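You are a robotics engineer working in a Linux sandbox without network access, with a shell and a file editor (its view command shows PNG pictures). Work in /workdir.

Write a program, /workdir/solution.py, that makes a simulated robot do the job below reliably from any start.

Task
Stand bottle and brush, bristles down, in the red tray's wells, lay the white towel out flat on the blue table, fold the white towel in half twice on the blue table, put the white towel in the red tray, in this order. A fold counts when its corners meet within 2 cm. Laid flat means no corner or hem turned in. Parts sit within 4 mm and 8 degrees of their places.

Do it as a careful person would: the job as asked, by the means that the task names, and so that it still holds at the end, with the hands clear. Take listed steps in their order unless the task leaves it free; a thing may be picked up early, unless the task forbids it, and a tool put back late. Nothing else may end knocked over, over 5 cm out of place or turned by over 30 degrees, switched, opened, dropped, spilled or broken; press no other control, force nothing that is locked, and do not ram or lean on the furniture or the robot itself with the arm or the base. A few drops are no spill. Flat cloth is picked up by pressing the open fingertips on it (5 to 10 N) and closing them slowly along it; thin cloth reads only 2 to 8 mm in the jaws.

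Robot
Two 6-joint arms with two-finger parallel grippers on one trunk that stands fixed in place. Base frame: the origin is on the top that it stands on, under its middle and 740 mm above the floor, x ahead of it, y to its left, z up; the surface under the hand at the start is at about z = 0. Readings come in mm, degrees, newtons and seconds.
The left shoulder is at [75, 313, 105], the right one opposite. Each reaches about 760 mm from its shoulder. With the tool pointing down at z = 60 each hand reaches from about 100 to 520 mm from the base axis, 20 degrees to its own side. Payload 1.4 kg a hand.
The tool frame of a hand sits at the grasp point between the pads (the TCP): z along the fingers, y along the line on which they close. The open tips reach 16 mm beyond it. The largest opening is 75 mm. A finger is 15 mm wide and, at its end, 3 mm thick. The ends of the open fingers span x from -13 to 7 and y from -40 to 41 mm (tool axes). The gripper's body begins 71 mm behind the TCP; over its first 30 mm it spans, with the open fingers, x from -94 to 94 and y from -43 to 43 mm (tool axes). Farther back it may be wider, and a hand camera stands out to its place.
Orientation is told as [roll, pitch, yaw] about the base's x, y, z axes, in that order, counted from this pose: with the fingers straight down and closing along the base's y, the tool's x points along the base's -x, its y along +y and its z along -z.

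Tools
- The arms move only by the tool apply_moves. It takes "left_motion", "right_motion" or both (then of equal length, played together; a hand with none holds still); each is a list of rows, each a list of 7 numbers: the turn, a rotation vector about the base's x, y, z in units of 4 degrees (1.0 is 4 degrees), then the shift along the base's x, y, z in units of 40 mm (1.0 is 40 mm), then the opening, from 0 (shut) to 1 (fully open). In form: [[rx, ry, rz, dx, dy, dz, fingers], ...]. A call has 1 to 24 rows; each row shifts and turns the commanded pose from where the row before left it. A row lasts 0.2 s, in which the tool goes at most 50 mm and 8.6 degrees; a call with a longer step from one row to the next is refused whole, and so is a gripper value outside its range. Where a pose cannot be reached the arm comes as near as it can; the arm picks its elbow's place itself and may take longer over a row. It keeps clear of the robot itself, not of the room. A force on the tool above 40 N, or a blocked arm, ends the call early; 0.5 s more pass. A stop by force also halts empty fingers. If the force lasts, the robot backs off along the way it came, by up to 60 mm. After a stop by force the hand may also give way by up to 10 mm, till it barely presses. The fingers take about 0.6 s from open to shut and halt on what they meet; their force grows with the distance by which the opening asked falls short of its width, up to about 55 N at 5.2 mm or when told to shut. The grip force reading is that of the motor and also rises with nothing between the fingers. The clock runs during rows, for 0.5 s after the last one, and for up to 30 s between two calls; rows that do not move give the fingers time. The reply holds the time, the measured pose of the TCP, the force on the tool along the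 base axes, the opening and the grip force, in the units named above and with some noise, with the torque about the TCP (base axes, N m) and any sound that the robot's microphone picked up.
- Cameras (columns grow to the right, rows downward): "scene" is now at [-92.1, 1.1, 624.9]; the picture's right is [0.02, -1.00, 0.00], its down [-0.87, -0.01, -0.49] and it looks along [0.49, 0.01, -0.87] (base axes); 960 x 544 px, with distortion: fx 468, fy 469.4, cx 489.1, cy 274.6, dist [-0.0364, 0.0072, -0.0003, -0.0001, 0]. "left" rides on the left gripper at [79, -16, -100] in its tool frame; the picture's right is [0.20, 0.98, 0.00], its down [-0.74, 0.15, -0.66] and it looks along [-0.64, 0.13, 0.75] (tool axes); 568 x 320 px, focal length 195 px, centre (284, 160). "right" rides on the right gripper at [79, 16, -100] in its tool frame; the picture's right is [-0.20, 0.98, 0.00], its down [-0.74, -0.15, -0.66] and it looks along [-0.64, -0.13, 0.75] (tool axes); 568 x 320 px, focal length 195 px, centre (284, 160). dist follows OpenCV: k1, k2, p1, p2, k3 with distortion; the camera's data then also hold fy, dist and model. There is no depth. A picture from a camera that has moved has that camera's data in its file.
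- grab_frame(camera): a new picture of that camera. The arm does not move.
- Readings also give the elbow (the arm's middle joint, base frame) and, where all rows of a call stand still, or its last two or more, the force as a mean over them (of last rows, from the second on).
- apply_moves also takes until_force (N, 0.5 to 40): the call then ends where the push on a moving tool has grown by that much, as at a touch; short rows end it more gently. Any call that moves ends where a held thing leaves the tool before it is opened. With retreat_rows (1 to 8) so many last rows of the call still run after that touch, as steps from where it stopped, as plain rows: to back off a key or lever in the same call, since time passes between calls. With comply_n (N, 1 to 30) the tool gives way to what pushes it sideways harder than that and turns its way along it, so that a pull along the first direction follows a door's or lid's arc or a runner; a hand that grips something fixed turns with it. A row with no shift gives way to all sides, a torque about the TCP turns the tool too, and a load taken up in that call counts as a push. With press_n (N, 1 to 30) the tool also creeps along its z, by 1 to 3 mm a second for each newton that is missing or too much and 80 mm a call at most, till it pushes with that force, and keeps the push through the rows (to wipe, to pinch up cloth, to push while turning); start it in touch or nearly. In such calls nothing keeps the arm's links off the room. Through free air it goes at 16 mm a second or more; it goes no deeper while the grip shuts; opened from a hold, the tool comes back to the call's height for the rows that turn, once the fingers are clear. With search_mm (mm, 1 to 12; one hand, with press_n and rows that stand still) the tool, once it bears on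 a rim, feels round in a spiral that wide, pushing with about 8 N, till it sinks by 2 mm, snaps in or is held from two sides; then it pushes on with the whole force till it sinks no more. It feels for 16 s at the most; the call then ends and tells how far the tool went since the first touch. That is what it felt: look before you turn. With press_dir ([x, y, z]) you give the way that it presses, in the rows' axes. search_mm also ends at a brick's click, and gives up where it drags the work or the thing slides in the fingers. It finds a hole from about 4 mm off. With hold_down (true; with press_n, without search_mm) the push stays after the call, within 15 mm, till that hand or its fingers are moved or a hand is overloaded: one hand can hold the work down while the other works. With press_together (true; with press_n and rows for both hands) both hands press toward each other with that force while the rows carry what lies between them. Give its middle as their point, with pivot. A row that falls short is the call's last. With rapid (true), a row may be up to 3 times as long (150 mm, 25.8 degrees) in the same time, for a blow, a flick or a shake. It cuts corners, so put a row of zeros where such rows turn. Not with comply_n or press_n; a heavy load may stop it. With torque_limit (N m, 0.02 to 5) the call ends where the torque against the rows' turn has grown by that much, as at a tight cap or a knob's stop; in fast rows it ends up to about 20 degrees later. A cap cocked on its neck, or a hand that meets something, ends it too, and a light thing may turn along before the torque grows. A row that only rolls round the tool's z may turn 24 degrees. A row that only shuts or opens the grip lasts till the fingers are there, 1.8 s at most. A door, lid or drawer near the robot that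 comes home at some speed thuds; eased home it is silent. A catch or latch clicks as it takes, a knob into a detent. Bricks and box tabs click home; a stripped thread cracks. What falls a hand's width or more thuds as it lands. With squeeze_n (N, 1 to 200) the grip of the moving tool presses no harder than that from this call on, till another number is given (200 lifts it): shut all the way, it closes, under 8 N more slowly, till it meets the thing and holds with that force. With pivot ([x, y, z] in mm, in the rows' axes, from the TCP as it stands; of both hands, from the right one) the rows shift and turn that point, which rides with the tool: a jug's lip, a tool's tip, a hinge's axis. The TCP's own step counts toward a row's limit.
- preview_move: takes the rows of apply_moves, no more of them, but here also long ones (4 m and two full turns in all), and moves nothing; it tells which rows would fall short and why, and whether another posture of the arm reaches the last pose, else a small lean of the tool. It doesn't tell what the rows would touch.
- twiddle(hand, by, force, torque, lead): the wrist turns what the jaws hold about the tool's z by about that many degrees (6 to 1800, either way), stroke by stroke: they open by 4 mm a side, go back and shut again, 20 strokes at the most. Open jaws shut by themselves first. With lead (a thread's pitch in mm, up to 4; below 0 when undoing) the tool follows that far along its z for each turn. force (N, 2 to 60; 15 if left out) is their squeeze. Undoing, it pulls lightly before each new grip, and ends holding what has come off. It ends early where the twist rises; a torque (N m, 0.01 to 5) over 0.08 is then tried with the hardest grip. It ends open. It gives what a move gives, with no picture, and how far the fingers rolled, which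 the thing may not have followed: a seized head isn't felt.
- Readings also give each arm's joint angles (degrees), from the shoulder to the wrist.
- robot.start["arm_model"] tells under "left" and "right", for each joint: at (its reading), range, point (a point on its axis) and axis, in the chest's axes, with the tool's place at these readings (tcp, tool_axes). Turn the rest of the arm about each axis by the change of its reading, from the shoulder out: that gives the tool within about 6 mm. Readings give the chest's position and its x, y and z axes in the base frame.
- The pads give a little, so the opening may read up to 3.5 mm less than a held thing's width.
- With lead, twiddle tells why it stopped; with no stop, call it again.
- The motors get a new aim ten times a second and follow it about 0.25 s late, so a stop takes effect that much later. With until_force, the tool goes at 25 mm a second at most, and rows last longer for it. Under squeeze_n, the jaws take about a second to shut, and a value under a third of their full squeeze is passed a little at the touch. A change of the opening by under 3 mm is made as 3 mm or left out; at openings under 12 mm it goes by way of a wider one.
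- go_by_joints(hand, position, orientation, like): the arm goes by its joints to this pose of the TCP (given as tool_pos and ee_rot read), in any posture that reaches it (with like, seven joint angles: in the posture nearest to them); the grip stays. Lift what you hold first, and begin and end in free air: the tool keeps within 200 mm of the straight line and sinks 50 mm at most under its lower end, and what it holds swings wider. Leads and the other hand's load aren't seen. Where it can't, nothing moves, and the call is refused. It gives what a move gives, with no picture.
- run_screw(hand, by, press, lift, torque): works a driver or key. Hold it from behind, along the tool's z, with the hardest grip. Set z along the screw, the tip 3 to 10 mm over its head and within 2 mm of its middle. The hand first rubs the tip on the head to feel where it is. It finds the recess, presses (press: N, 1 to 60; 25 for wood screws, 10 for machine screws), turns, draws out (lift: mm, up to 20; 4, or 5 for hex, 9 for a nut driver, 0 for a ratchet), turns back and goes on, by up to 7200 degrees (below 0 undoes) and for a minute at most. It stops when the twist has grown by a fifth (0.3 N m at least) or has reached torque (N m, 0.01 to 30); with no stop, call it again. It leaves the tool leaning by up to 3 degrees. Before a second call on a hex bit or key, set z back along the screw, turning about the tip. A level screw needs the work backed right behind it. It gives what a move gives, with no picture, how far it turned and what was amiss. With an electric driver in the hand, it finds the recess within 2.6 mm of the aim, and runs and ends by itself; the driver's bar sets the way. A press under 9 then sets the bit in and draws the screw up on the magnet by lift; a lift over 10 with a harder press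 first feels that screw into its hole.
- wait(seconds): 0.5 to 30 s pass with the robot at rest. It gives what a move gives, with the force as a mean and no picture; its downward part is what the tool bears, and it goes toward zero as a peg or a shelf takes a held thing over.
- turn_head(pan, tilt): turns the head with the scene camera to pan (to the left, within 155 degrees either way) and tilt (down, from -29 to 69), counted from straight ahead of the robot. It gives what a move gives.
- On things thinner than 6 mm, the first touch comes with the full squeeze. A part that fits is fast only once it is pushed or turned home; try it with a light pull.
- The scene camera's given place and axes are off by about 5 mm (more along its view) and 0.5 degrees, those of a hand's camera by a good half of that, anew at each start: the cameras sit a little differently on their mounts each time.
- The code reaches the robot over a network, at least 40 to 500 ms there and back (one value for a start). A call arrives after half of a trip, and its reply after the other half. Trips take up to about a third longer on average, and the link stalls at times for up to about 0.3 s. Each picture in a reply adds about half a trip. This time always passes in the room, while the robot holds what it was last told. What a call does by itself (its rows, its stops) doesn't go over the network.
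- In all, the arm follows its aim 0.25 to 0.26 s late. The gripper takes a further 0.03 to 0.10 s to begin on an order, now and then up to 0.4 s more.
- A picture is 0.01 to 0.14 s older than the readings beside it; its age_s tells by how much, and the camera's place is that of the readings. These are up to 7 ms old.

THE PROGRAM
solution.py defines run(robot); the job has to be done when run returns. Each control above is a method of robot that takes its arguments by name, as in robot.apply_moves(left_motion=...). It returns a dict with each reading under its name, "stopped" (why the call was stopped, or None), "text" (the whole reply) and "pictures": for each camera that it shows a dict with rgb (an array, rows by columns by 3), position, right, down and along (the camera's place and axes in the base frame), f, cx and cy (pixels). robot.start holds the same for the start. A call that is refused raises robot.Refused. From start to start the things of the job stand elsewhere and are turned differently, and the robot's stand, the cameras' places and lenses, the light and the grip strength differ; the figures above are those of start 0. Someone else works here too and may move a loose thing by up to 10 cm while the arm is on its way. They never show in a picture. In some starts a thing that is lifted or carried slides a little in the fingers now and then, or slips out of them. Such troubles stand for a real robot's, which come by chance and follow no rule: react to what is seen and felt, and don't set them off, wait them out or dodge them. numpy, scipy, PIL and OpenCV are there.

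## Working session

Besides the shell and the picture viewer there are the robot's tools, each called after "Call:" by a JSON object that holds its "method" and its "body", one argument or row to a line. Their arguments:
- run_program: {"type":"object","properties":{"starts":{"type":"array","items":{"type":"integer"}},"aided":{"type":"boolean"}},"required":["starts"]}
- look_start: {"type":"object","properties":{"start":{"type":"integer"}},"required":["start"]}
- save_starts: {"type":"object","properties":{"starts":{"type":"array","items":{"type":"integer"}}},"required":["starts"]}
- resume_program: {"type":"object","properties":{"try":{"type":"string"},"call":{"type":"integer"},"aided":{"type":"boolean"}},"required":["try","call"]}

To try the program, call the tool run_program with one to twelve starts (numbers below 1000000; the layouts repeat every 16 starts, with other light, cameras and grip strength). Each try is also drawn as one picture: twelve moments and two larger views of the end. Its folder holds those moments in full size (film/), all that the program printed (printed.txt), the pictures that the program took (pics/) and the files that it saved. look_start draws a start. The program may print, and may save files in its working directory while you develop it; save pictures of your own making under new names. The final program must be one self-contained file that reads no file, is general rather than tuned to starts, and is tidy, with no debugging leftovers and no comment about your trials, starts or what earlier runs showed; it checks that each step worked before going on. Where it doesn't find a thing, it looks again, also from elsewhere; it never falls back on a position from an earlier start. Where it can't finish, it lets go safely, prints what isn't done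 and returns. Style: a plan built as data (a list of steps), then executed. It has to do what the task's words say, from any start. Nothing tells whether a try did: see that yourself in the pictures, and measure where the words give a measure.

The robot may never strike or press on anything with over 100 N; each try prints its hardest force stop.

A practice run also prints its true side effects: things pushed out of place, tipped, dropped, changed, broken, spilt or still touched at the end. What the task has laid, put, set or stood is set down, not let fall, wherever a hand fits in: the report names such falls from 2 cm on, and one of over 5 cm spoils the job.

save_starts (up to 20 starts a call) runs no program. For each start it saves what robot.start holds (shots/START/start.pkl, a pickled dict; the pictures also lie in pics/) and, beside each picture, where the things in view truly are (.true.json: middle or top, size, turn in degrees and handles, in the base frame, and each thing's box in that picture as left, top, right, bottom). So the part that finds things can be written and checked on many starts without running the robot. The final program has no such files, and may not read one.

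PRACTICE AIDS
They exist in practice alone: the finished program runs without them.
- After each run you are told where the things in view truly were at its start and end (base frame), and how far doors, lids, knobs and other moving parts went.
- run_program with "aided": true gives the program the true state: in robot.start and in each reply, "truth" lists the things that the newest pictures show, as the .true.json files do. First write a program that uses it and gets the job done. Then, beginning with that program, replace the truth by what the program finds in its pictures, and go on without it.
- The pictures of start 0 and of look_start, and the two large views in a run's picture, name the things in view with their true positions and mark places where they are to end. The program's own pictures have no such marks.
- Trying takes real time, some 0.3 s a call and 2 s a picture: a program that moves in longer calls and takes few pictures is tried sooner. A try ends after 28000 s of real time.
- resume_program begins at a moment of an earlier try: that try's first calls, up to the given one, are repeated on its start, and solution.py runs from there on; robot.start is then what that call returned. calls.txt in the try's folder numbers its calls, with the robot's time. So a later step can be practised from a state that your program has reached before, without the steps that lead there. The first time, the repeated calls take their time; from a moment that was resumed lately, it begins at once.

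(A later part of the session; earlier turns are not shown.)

View /tmp/a.png

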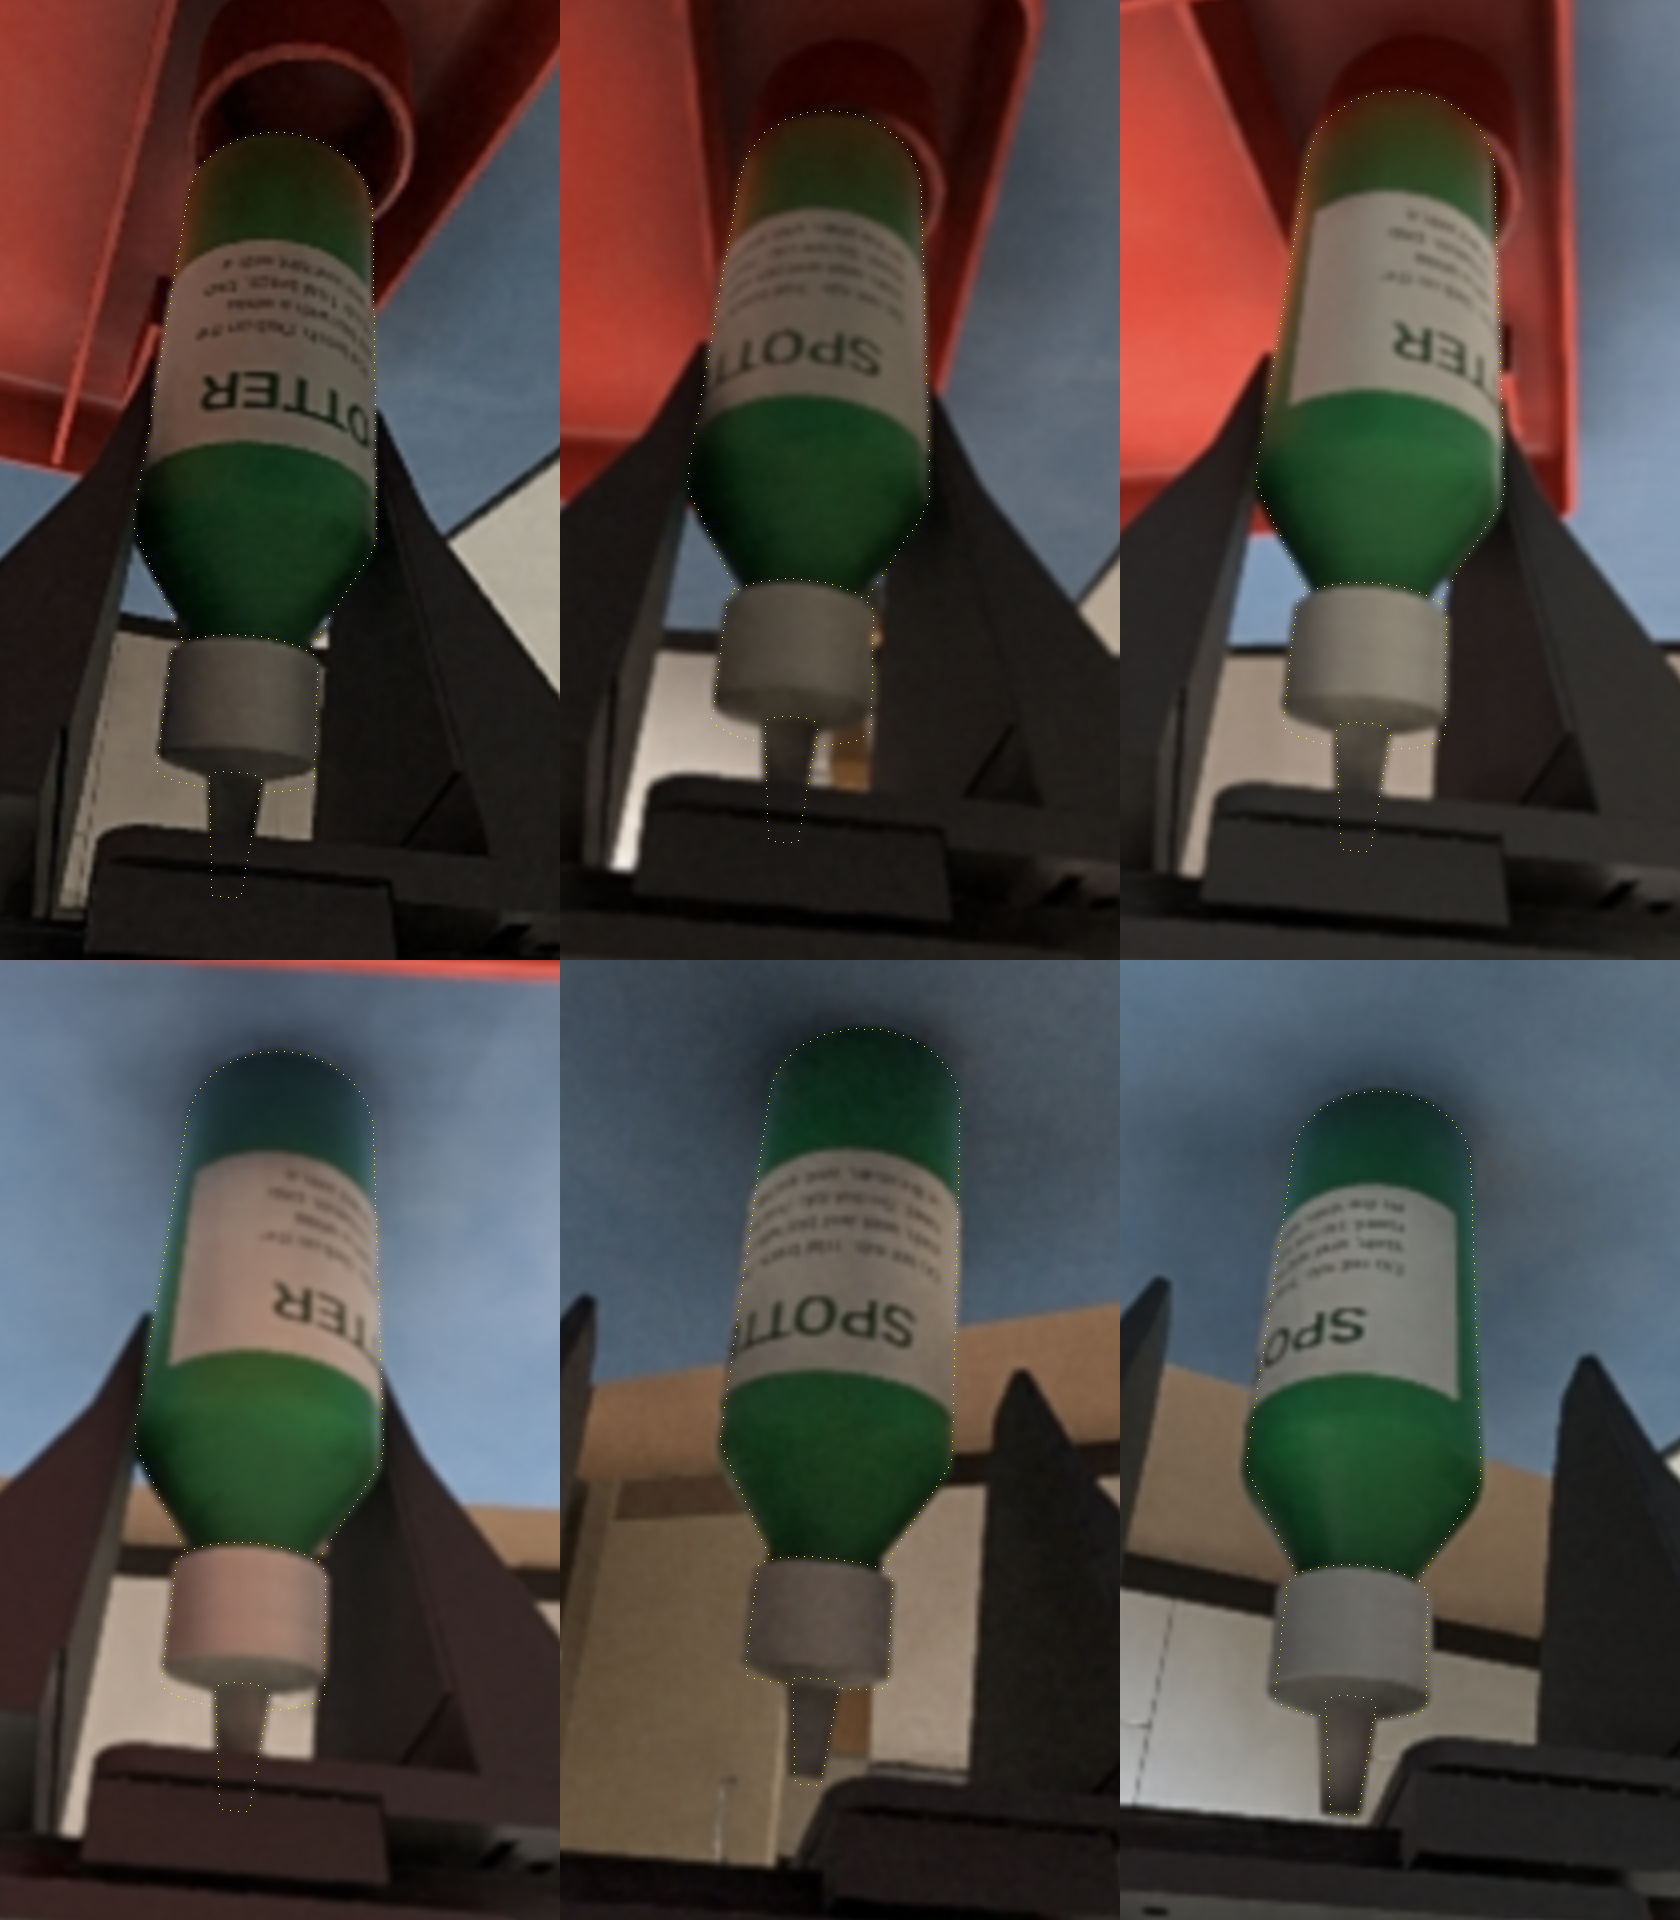

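```bash
cd /workdir && wc -l src/*.py dev/*.py && cat src/a_geom.py src/b_rig.py src/c_view.py
```

```text
  120 src/a_geom.py
  111 src/b_rig.py
   68 src/c_view.py
  118 src/d_shapes.py
   75 src/e_find.py
   45 src/f_cell.py
  204 src/g_parts.py
   20 dev/dbg.py
   37 dev/dbg2.py
   30 dev/e1.py
   20 dev/e10.py
   11 dev/e11.py
   22 dev/e12.py
   12 dev/e13.py
    8 dev/e14.py
   35 dev/e15.py
   30 dev/e2.py
   39 dev/e3.py
   15 dev/e4.py
   39 dev/e5.py
   12 dev/e6.py
   27 dev/e7.py
   27 dev/e8.py
   18 dev/e9.py
   31 dev/kin.py
  114 dev/lib0.py
   31 dev/off.py
    8 dev/p1.py
   17 dev/sheet.py
   17 dev/x.py
   13 dev/zoom.py
 1374 total
from collections import namedtuple

import cv2
import numpy as np
from scipy.optimize import least_squares
from scipy.spatial.transform import Rotation

# All lengths are in mm and all angles in degrees, in the robot's base frame.

HANDS = ("left", "right")
UP = np.array([0.0, 0.0, 1.0])
FINGERS_DOWN = np.diag([-1.0, 1.0, -1.0])
FULL_OPENING = 75.0
TIP = 16.0
ARM_FOOT = {"left": np.array([60.0, 300.0, 0.0]), "right": np.array([60.0, -300.0, 0.0])}


class Trouble(Exception):
    """A step did not go as it should."""


# ---------------------------------------------------------------- geometry

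def at_height(p, z):
    return np.array([p[0], p[1], z], float)


def span(v):
    """Level length of a vector."""
    return float(np.hypot(v[0], v[1]))


def level(v):
    """Level unit vector along v."""
    return at_height(v, 0) / max(span(v), 1e-9)


def left_of(v):
    return np.array([-v[1], v[0], 0.0])


def bearing(v):
    return float(np.degrees(np.arctan2(v[1], v[0])))


def heading(angle):
    return np.array([np.cos(np.radians(angle)), np.sin(np.radians(angle)), 0.0])


def wrapped(angle, period=360.0):
    return (angle + period / 2) % period - period / 2


def turn(vector):
    return Rotation.from_rotvec(vector, degrees=True).as_matrix()


def turn_between(start, end):
    return Rotation.from_matrix(end @ start.T).as_rotvec(degrees=True)


def facing(yaw):
    """Fingers straight down, the hand's camera looking along the bearing yaw."""
    return turn(UP * yaw) @ FINGERS_DOWN


def yaw_of(rotation):
    return bearing(rotation[:, 1]) - 90


def pointing(rotation, direction, angle):
    """The same tool, leaned so that its fingers point toward a level direction."""
    return turn(-left_of(level(direction)) * angle) @ rotation


def aligning(start, end):
    """The smallest rotation that takes one unit vector to another."""
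    axis = np.cross(start, end)
    return turn(axis / max(np.linalg.norm(axis), 1e-9) * np.degrees(np.arccos(np.clip(start @ end, -1, 1))))


def joint_angles(hand, position, rotation):
    """The six joint angles for a tool pose, or None where the arm is too short."""
    upper, fore = 264.0, 252.3
    tool_x, tool_z = rotation[:, 0], rotation[:, 2]
    knuckle = position - 44.7 * tool_x - 166.0 * tool_z - ARM_FOOT[hand]
    out = level(knuckle)
    pitch = np.arctan2(tool_z @ out, tool_z[2]) % (2 * np.pi)
    wrist = span(knuckle) - 20.0 - 74.1 * np.sin(pitch), knuckle[2] - 105.0 - 74.1 * np.cos(pitch)
    stretch = np.hypot(*wrist)
    if not 60.0 < stretch < 505.0:
        return None
    shoulder = np.arctan2(*wrist) - np.arccos((stretch**2 + upper**2 - fore**2) / (2 * stretch * upper))
    elbow = np.arccos((stretch**2 - upper**2 - fore**2) / (2 * upper * fore)) + np.radians(13.77)
    hinge = np.sin(pitch) * UP - np.cos(pitch) * out
    roll = np.arctan2(np.cross(hinge, tool_x) @ tool_z, -hinge @ tool_x)
    swing = np.arccos(np.clip(-tool_z @ left_of(out), -1, 1))
    return np.degrees([-np.arctan2(out[1], out[0]), shoulder, elbow, pitch - shoulder - elbow, swing, roll])


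def reaches(hand, position, rotation):
    angles = joint_angles(hand, position, rotation)
    return angles is not None and bool(np.all(angles > [-140, -80, 5, -84, 10, -114])
                                       and np.all(angles < [165, 110, 168, 84, 170, 114]))


def lean_needed(hand, position, rotation):
    """The least lean away from the arm's foot with which the hand gets to a pose."""
    for angle in range(0, 80):
        if reaches(hand, position, pointing(rotation, position - ARM_FOOT[hand], angle)):
            return angle
    return None


def within_reach(hand, position, rotation):
    angle = lean_needed(hand, position, rotation)
    if angle is None:
        raise Trouble(f"the {hand} hand cannot reach {np.round(position)}")
    return pointing(rotation, position - ARM_FOOT[hand], angle)


# ---------------------------------------------------------------- the robot

class Rig:
    """The robot, moved from where its readings say that it is."""

    def __init__(self, robot):
        self.robot = robot
        self.now = robot.start
        self.gap = {hand: self.opening(hand) if self.opening(hand) > 12 else 0.0 for hand in HANDS}

    def position(self, hand):
        return np.array(self.now[hand + "_tool_pos"], float)

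    def rotation(self, hand):
        return Rotation.from_euler("xyz", self.now[hand + "_ee_rot"], degrees=True).as_matrix() @ FINGERS_DOWN

    def opening(self, hand):
        return float(self.now[hand + "_opening"])

    def cut_short(self):
        return bool(self.now["stopped"]) or any("out of reach" in key for key in self.now)

    def play(self, steps, **options):
        """Run rows given per hand as (turn, shift, opening); False if they ended early."""
        rows = {hand + "_motion": [[*map(float, np.r_[np.divide(spin, 4), np.divide(shift, 40)]),
                                    float(np.clip(gap / FULL_OPENING, 0, 1))] for spin, shift, gap in own]
                for hand, own in steps.items()}
        for hand, own in steps.items():
            self.gap[hand] = own[-1][2]
        for first in range(0, len(next(iter(rows.values()))), 24):
            self.now = self.robot.apply_moves(**{key: own[first:first + 24] for key, own in rows.items()}, **options)
            if self.cut_short():
                return False
        return True

    def move(self, paths, pace=35.0, gap=None, **options):
        """Take one or both hands through lists of (position, rotation), leaning where the reach needs it."""
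        last = {hand: (self.position(hand), self.rotation(hand)) for hand in paths}
        sent = dict(last)
        steps = {hand: [] for hand in paths}
        for goals in zip(*paths.values()):
            legs = {hand: (np.asarray(p, float) - last[hand][0], turn_between(last[hand][1], r))
                    for hand, (p, r) in zip(paths, goals)}
            count = max(int(np.ceil(max(np.linalg.norm(shift) / pace, np.linalg.norm(spin) / 7.0, 1e-6)))
                        for shift, spin in legs.values())
            for _ in range(count):
                rows = {}
                for hand, (shift, spin) in legs.items():
                    p, r = last[hand] = last[hand][0] + shift / count, turn(spin / count) @ last[hand][1]
                    r = within_reach(hand, p, r)
                    rows[hand] = turn_between(sent[hand][1], r), p - sent[hand][0]
                    sent[hand] = p, r
                parts = max(int(np.linalg.norm(spin) / 8.2) + 1 for spin, _ in rows.values())
                for hand, (spin, shift) in rows.items():
                    steps[hand] += [(spin / parts, shift / parts, self.gap[hand] if gap is None else gap)] * parts
        return self.play(steps, **options)

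    def go(self, hand, position, rotation=None, **options):
        return self.move({hand: [(position, self.rotation(hand) if rotation is None else rotation)]}, **options)

    def travel(self, goals, height=185.0, gap=None):
        """Rise, swing round the arms' feet clear of all that stands, and come down at (position, rotation)."""
        paths = {}
        for hand, (position, rotation) in goals.items():
            ends = [(self.position(hand), self.rotation(hand)), (np.asarray(position, float), rotation)]
            polar = np.array([[span(p - ARM_FOOT[hand]), bearing(p - ARM_FOOT[hand]),
                               wrapped(yaw_of(r) - bearing(p - ARM_FOOT[hand])), max(p[2], height)] for p, r in ends])
            paths[hand] = [(at_height(ends[0][0], polar[0, 3]), ends[0][1])]
            for share in np.arange(1, 6) / 5:
                radius, angle, roll, z = polar[0] + share * (polar[1] - polar[0])
                tilt = sum(weight * turn_between(facing(yaw_of(r)), r) @ facing(yaw_of(r))
                           for weight, (_, r) in zip((1 - share, share), ends))
                paths[hand].append((ARM_FOOT[hand] + radius * heading(angle) + z * UP, facing(angle + roll) @ turn(tilt)))
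            paths[hand].append(ends[1])
        if not self.move(paths, pace=45, gap=gap):
            raise Trouble("an arm was stopped on its way")

    def nudge(self, shifts, pace=20.0, **options):
        """Shift the hands' commands as they are, without turning the tools."""
        count = int(max(np.linalg.norm(shift) for shift in shifts.values()) / pace) + 1
        return self.play({hand: [(0 * UP, np.divide(shift, count), self.gap[hand])] * count
                          for hand, shift in shifts.items()}, **options)

    def settle(self, goals, within=1.5):
        """Take up what the soft joints trail behind their goals."""
        for _ in range(4):
            misses = {hand: goal - self.position(hand) for hand, goal in goals.items()}
            misses = {hand: miss for hand, miss in misses.items() if np.linalg.norm(miss) > within}
            if not misses:
                break
            self.nudge(misses)

    def fingers(self, hands, gap, rows=1, **options):
        return self.play({hand: [(0 * UP, 0 * UP, self.gap[hand] + (gap - self.gap[hand]) * (row + 1) / rows)
                                 for row in range(rows)] for hand in hands}, **options)

    def press(self, hands, force, rows=7):
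        self.play({hand: [(0 * UP, 0 * UP, self.gap[hand])] * rows for hand in hands},
                  press_n=force, press_dir=[0, 0, -1])

    def lift_off(self, hands, rise=6.0):
        """Rise out of a press until the tools really move."""
        goals = {hand: self.position(hand)[2] + rise for hand in hands}
        for _ in range(6):
            low = {hand: UP * (goal - self.position(hand)[2] + 6) for hand, goal in goals.items()
                   if self.position(hand)[2] < goal - 1}
            if not low:
                break
            self.nudge(low)

# ---------------------------------------------------------------- pictures

class View:
    """A picture with its camera's place, its colours taken relative to the blue table's."""

    def __init__(self, picture, shift=0.0):
        self.rgb = cv2.GaussianBlur(np.asarray(picture["rgb"], np.float32), (0, 0), 0.6)
        self.origin = np.array(picture["position"], float) + shift
        self.axes = np.array([picture["right"], picture["down"], picture["along"]], float)
        self.focal = np.array([picture["f"], picture.get("fy", picture["f"])], float)
        self.centre = np.array([picture["cx"], picture["cy"]], float) - 0.5
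        self.distortion = np.array(picture.get("dist", np.zeros(5)), float)

        logs = np.log(self.rgb + 4)
        smooth = cv2.blur(logs, (7, 7)).reshape(-1, 3)
        smooth = smooth[(smooth[:, 1] > 3.6) & (smooth[:, 2] - smooth[:, 1] > -0.1)]
        blueness = smooth[:, 2] - smooth[:, 0]
        table = smooth[blueness > max(np.percentile(blueness, 95) - 0.15, 0.1)] if len(smooth) else smooth
        logs -= np.median(table, 0) if len(table) > 500 else np.float32([4.62, 4.79, 4.92])
        self.red, self.light, self.blue = logs[..., 0] - logs[..., 1], logs[..., 1], logs[..., 2] - logs[..., 1]
        self.colour = np.dstack([self.red, self.blue, 0.4 * self.light])

    def mask(self, kind):
        red, blue, light = self.red, self.blue, self.light
        if kind == "table":
            found = (abs(red - blue) < 0.2) & (abs(red + blue) < 0.25) & (light > -0.9)
        elif kind == "white":
            found = (red - blue > 0.18) & (red - blue < 0.62) & (red > 0) & (red < 0.33) & (light > -0.35)
        elif kind == "red":
            found = (red > 0.6) & (red + blue > 0.25)
        elif kind == "green":
            found = (red < -0.15) & (blue < -0.3)
        else:
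            found = (red > 0.25) & (blue < -0.35) & (red + blue < 0.25)
        return found.astype(np.float32)

    def project(self, points):
        local = (np.asarray(points, float) - self.origin) @ self.axes.T
        depth = np.maximum(local[..., 2], 1.0)
        x, y = local[..., 0] / depth, local[..., 1] / depth
        k1, k2, p1, p2, k3 = self.distortion
        r2 = np.minimum(x * x + y * y, 3.0)
        gain = 1 + r2 * (k1 + r2 * (k2 + r2 * k3))
        bent = [x * gain + 2 * p1 * x * y + p2 * (r2 + 2 * x * x), y * gain + 2 * p2 * x * y + p1 * (r2 + 2 * y * y)]
        return np.stack(bent, -1) * self.focal + self.centre

    def on_plane(self, pixels, z):
        flat = (np.asarray(pixels, float) - self.centre) / self.focal
        straight = cv2.undistortPoints(flat.reshape(-1, 1, 2), np.eye(3), self.distortion).reshape(flat.shape)
        rays = straight @ self.axes[:2] + self.axes[2]
        return self.origin + rays * (z - self.origin[2]) / np.minimum(rays[..., 2:], -1e-3)

    def shows(self, pixels, margin):
        return np.all((pixels > margin) & (pixels < np.array(self.rgb.shape[1::-1]) - margin), -1)


def sample(image, pixels):
    """Interpolated values of an image at a two-dimensional array of pixels; zero outside it."""
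    pixels = np.clip(pixels, -1e4, 1e4).astype(np.float32)
    return cv2.remap(image, pixels[..., 0], pixels[..., 1], cv2.INTER_LINEAR)


def grid(low, high, step, z):
    """Points of a level grid, x along the rows and y along the columns."""
    x, y = np.meshgrid(np.arange(low[0], high[0], step), np.arange(low[1], high[1], step))
    return np.dstack([x, y, np.full(x.shape, float(z))])
```

```bash
cd /workdir && cat src/d_shapes.py src/e_find.py src/f_cell.py
```

```text
# ---------------------------------------------------------------- shapes of the hard things

def ring(radius, z, centre=(0, 0), count=24):
    return np.array([radius * heading(angle) + at_height(centre, z) for angle in np.arange(count) * 360 / count])


def rectangle(half_x, half_y, z, centre=(0, 0)):
    return np.array([[1, 1, 0], [-1, 1, 0], [-1, -1, 0], [1, -1, 0]]) * [half_x, half_y, 0] + at_height(centre, z)


def along_loop(points, pixels, spacing):
    """Evenly spaced points on a closed line, and the line's normals in the picture."""
    sides = np.roll(pixels, -1, 0) - pixels
    lengths = np.clip(np.linalg.norm(sides, axis=1), 1e-6, 1000)
    ends = np.cumsum(lengths)
    marks = np.arange(spacing / 2, ends[-1], spacing)
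    side = np.searchsorted(ends, marks)
    rest = ((ends[side] - marks) / lengths[side])[:, None]
    return (points[side] * rest + np.roll(points, -1, 0)[side] * (1 - rest),
            sides[side][:, ::-1] * [1, -1] / lengths[side, None])


class Solid:
    """A thing made of convex pieces, known by its outline."""

    def __init__(self, *pieces):
        self.pieces = [np.vstack(piece) for piece in pieces]

    def edges(self, view, position, rotation):
        hulls = []
        for piece in self.pieces:
            points = piece @ rotation.T + position
            pixels = view.project(points).astype(np.float32)
            order = cv2.convexHull(pixels, returnPoints=False)[:, 0]
            hulls.append((points[order], pixels[order]))
        hulls.sort(key=lambda hull: np.linalg.norm(hull[0].mean(0) - view.origin))
        edges = []
        for rank, hull in enumerate(hulls):
            points, normals = along_loop(*hull, 2.0)
            free = [all(cv2.pointPolygonTest(nearer, tuple(pixel), False) < 0 for _, nearer in hulls[:rank])
                    for pixel in view.project(points) + 0.7 * normals]
            edges.append((points[free], normals[free]))
        return tuple(map(np.vstack, zip(*edges)))

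    @staticmethod
    def contrast(view, strips):
        colour = sample(view.colour, strips)
        step = np.roll(colour, 2, 1) + np.roll(colour, 3, 1) - np.roll(colour, -2, 1) - np.roll(colour, -3, 1)
        return np.linalg.norm(step, axis=2) / 2 * (np.roll(colour[..., 0], 3, 1) < 0.85)


class Ridges:
    """A red thing known by the bright tops of its walls."""

    def __init__(self, *loops):
        self.loops = loops

    def edges(self, view, position, rotation):
        loops = [loop @ rotation.T + position for loop in self.loops]
        loops = [along_loop(loop, loop[:, :2], 3.0) for loop in loops]
        points, across = map(np.vstack, zip(*loops))
        lengthwise = view.project(points + np.c_[-across[:, 1], across[:, 0], 0 * across[:, 0]]) - view.project(points)
        return points, lengthwise[:, ::-1] * [1, -1] / np.maximum(np.linalg.norm(lengthwise, axis=1), 1e-6)[:, None]

    @staticmethod
    def contrast(view, strips):
        red = sample(view.rgb[..., 0], strips)
        sides = np.maximum(np.roll(red, 5, 1), np.roll(red, -5, 1)) + (np.roll(red, 5, 1) + np.roll(red, -5, 1)) / 2
        return 2 * np.maximum(red - sides / 2, 0) / (red + 10) * (sample(view.red, strips) > 0.5)


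BOTTLE = Solid([ring(19, 0), ring(19, 74), ring(8.5, 93)], [ring(10.5, 94), ring(10.5, 110)],
               [ring(3.5, 110), ring(1.8, 124)])
BRUSH = Solid([rectangle(15, 11, 0), rectangle(15, 11, 20)], [rectangle(17, 13, 20), rectangle(17, 13, 32)],
              [ring(7.5, 32), ring(7.5, 62)], [ring(7.5, 62), ring(10.7, 96), ring(7.8, 106)])
FINGER = np.array([[7.7, 0, 10.4], [7.7, 2, 10.4], [-7.3, 0, 10.4], [4.7, 0, -45.6], [4.7, 17, -45.6], [-54.3, 0, -45.6]])
ROUND_WELL, SQUARE_WELL = np.array([-44.8, 131.0, 4.0]), np.array([44.9, 131.0, 4.0])
TRAY = Ridges(np.vstack([ring(11.6, 35, corner)[np.arange(6 * i, 6 * i + 7) % 24]
                         for i, corner in enumerate(rectangle(86.6, 151.6, 0))]),
              np.array([[-95, 98.6, 32.6], [95, 98.6, 32.6]]),
              ring(21.9, 29.6, ROUND_WELL), rectangle(19.1, 15.1, 23.8, SQUARE_WELL))


def fit_shape(view, shape, position, rotation, pivot, slack, widths=(8, 6, 4, 3, 2, 1.5, 1.5)):
    """Move a shape onto its edges in a picture.

    slack is how far it is expected to be turned about the pivot (degrees) and shifted (mm), per base axis.
    Returns its position, its rotation and the share of its edges that the picture confirms.
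    """
    offsets = np.arange(-2 * widths[0] - 3, 2 * widths[0] + 3.1, 0.5)
    change, confirmed = np.zeros(6), 0.0
    for width in widths:
        spin = turn(change[:3])
        points, normals = shape.edges(view, spin @ (position - pivot) + pivot + change[3:], spin @ rotation)
        seen = view.shows(view.project(points), 6)
        points, normals = points[seen], normals[seen]
        if len(points) < 12:
            return position, rotation, 0.0
        pixels = view.project(points)
        contrast = shape.contrast(view, pixels[:, None] + offsets[:, None] * normals[:, None])
        belief = (np.minimum(contrast, 0.3 + 0.3 * contrast) ** 3 * np.exp(-0.5 * (offsets / width) ** 2)
                  * (abs(offsets) < 2 * widths[0]))
        belief *= abs(offsets - offsets[belief.argmax(1), None]) < 1.6
        found = belief @ offsets / (belief.sum(1) + 1e-12)
        weight = np.clip(contrast[np.arange(len(points)), belief.argmax(1)] / 0.25, 0, 1) ** 2
        moves = [np.cross(np.radians(axis), points - pivot - change[3:]) for axis in np.eye(3)] + list(np.eye(3))
        effect = np.array([np.sum((view.project(points + move) - pixels) * normals, 1) for move in moves]).T
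        step = np.zeros(6)
        for _ in range(6):
            trust = weight / (1 + ((found - effect @ step) / (0.3 * width)) ** 2) / (1 + 0.25 * width ** 2)
            step = np.linalg.solve(effect.T @ (effect * trust[:, None]) + np.diag(1 / np.square(slack)),
                                   effect.T @ (trust * found) - change / np.square(slack))
        change += step
        confirmed = float(np.mean(weight * np.exp(-(found - effect @ step) ** 2)))
    spin = turn(change[:3])
    return spin @ (position - pivot) + pivot + change[3:], spin @ rotation, confirmed


# ---------------------------------------------------------------- finding things

Part = namedtuple("Part", "name shape colour colour_heights yaws grip_height grip_width height well rim")
PARTS = {"bottle": Part("bottle", BOTTLE, "green", (12, 35, 55, 75), (0,), 66, 37, 124, ROUND_WELL, 29.6),
         "brush": Part("brush", BRUSH, "wood", (26, 42, 58), (0, 45, 90, 135), 90, 19.6, 106, SQUARE_WELL, 23.8)}


def blobs(mask, smallest):
    """The connected patches of a mask, the largest first."""
    _, labels, stats, _ = cv2.connectedComponentsWithStats(mask.astype(np.uint8))
    return [labels == i + 1 for i in np.argsort(-stats[1:, 4]) if stats[i + 1, 4] >= smallest]


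def camera_offset(view, position, rotation, opening):
    """How far a hand's camera is from its given place (tool axes), judged by where it sees the fingers."""
    fingers = Solid(*([(FINGER + [0, opening / 2, 0]) * [1, side, 1]] for side in (1, -1)))
    seen, _, confirmed = fit_shape(view, fingers, position, rotation, position, [0.01] * 3 + [3] * 3)
    return rotation.T @ (position - seen) if confirmed > 0.2 else np.zeros(3)


def find_table(view):
    """The blue table's corners with the least and with the greatest x and y."""
    points = grid((0, -900), (900, 900), 2.0, 0)
    patches = blobs(cv2.medianBlur(sample(view.mask("table"), view.project(points)), 5) > 0.5, 20000)
    if not patches:
        return None
    top = patches[0]
    far = np.percentile([points[0, row, 0].max() for row in top if row.any()], 60)
    sides = np.percentile([points[column, 0, 1][[0, -1]] for column in top.T if column.any()], [15, 85], axis=0)
    return np.array([[0.0, sides[0, 0]], [far, sides[1, 1]]])


def table_area(view):
    """The part of a picture that has the blue table behind it."""
    area = np.zeros(view.red.shape, np.uint8)
    patches = blobs(cv2.medianBlur(view.mask("table") * (view.red < view.blue + 0.12), 5), 2500)
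    if patches:
        cv2.fillConvexPoly(area, cv2.convexHull(np.argwhere(np.any(patches, 0))[:, ::-1].astype(np.int32)), 1)
    return cv2.erode(area, np.ones((3, 3)))


def over_table(points, table, margin):
    return np.all((points[..., :2] > table[0] + margin) & (points[..., :2] < table[1] - margin), -1)


def find_tray(view):
    """The tray's place and its turn about the upright, from the scene camera."""
    fits = []
    for patch in blobs(view.mask("red"), 1500)[:1]:
        outline = view.on_plane(np.argwhere(patch)[::3, ::-1], 22)[:, :2]
        middle, sides, angle = cv2.minAreaRect(outline.astype(np.float32))
        middle = at_height(middle, 0)
        for yaw in angle + 90 * (sides[0] > sides[1]) + np.array([0, 180]):
            fits.append(fit_shape(view, TRAY, middle, turn(UP * yaw), middle, [0.3, 0.3, 3, 12, 12, 1],
                                  (10, 8, 6, 4, 3, 2, 1.5, 1.5)))
    if not fits or max(fit[2] for fit in fits) < 0.4:
        return None
    position, rotation, _ = max(fits, key=lambda fit: fit[2])
    return at_height(position, 0), turn(UP * bearing(rotation[:, 0]))


def find_part(view, part, table, tilt_slack):
    """Foot and rotation of the bottle or the brush where it stands on the table."""
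    mask = view.mask(part.colour) * table_area(view)
    fits = []
    for patch in blobs(cv2.morphologyEx(mask.astype(np.uint8), cv2.MORPH_OPEN, np.ones((4, 4))), 16)[:3]:
        for z in part.colour_heights:
            spot = view.on_plane(np.argwhere(patch).mean(0)[::-1], z)
            for yaw in part.yaws:
                fits.append(fit_shape(view, part.shape, at_height(spot, 0), turn(UP * yaw), at_height(spot, 90),
                                      [tilt_slack, tilt_slack, 25, 15, 15, 2]))
    fits = [fit for fit in fits if fit[2] > 0.45 and over_table(fit[0], table, 0)]
    return max(fits, key=lambda fit: fit[2]) if fits else None


# ---------------------------------------------------------------- the workplace

class Cell:
    """The robot with its cameras, and what it has last seen of the table and the tray."""

    def __init__(self, robot):
        self.robot, self.rig = robot, Rig(robot)
        self.camera_offsets = {hand: camera_offset(View(robot.start["pictures"][hand]), self.rig.position(hand),
                                                   self.rig.rotation(hand), self.rig.opening(hand)) for hand in HANDS}
        self.table = self.tray = None
        self.head = None

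    def look(self, camera):
        picture = self.robot.grab_frame(camera=camera)["pictures"][camera]
        return View(picture, self.rig.rotation(camera) @ self.camera_offsets[camera] if camera in HANDS else 0.0)

    def park(self, hands=HANDS):
        """Swing the arms out to the sides, where they hide nothing."""
        angles = {hand: 92.0 if hand == "left" else -92.0 for hand in hands}
        goals = {hand: (ARM_FOOT[hand] + 350 * heading(angle) + 200 * UP, facing(angle)) for hand, angle in angles.items()}
        goals = {hand: goal for hand, goal in goals.items() if span(goal[0] - self.rig.position(hand)) > 30}
        if goals:
            self.rig.travel(goals)

    def survey(self, finder, name, park=True):
        """What finder makes of the scene camera's picture; the head turns elsewhere while it finds nothing."""
        if park:
            self.park()
        for head in ((0, 55), (25, 45), (-25, 45), (0, 66)):
            if head != self.head:
                self.robot.turn_head(pan=head[0], tilt=head[1])
                self.head = head
            view = self.look("scene")
            if self.table is None:
                self.table = find_table(view)
            self.tray = find_tray(view) or self.tray
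            found = finder(view) if self.table is not None and self.tray else None
            if found is not None:
                return found
        raise Trouble(f"the {name} is not to be seen")

    def in_tray(self, point):
        return self.tray[0] + self.tray[1] @ point
```

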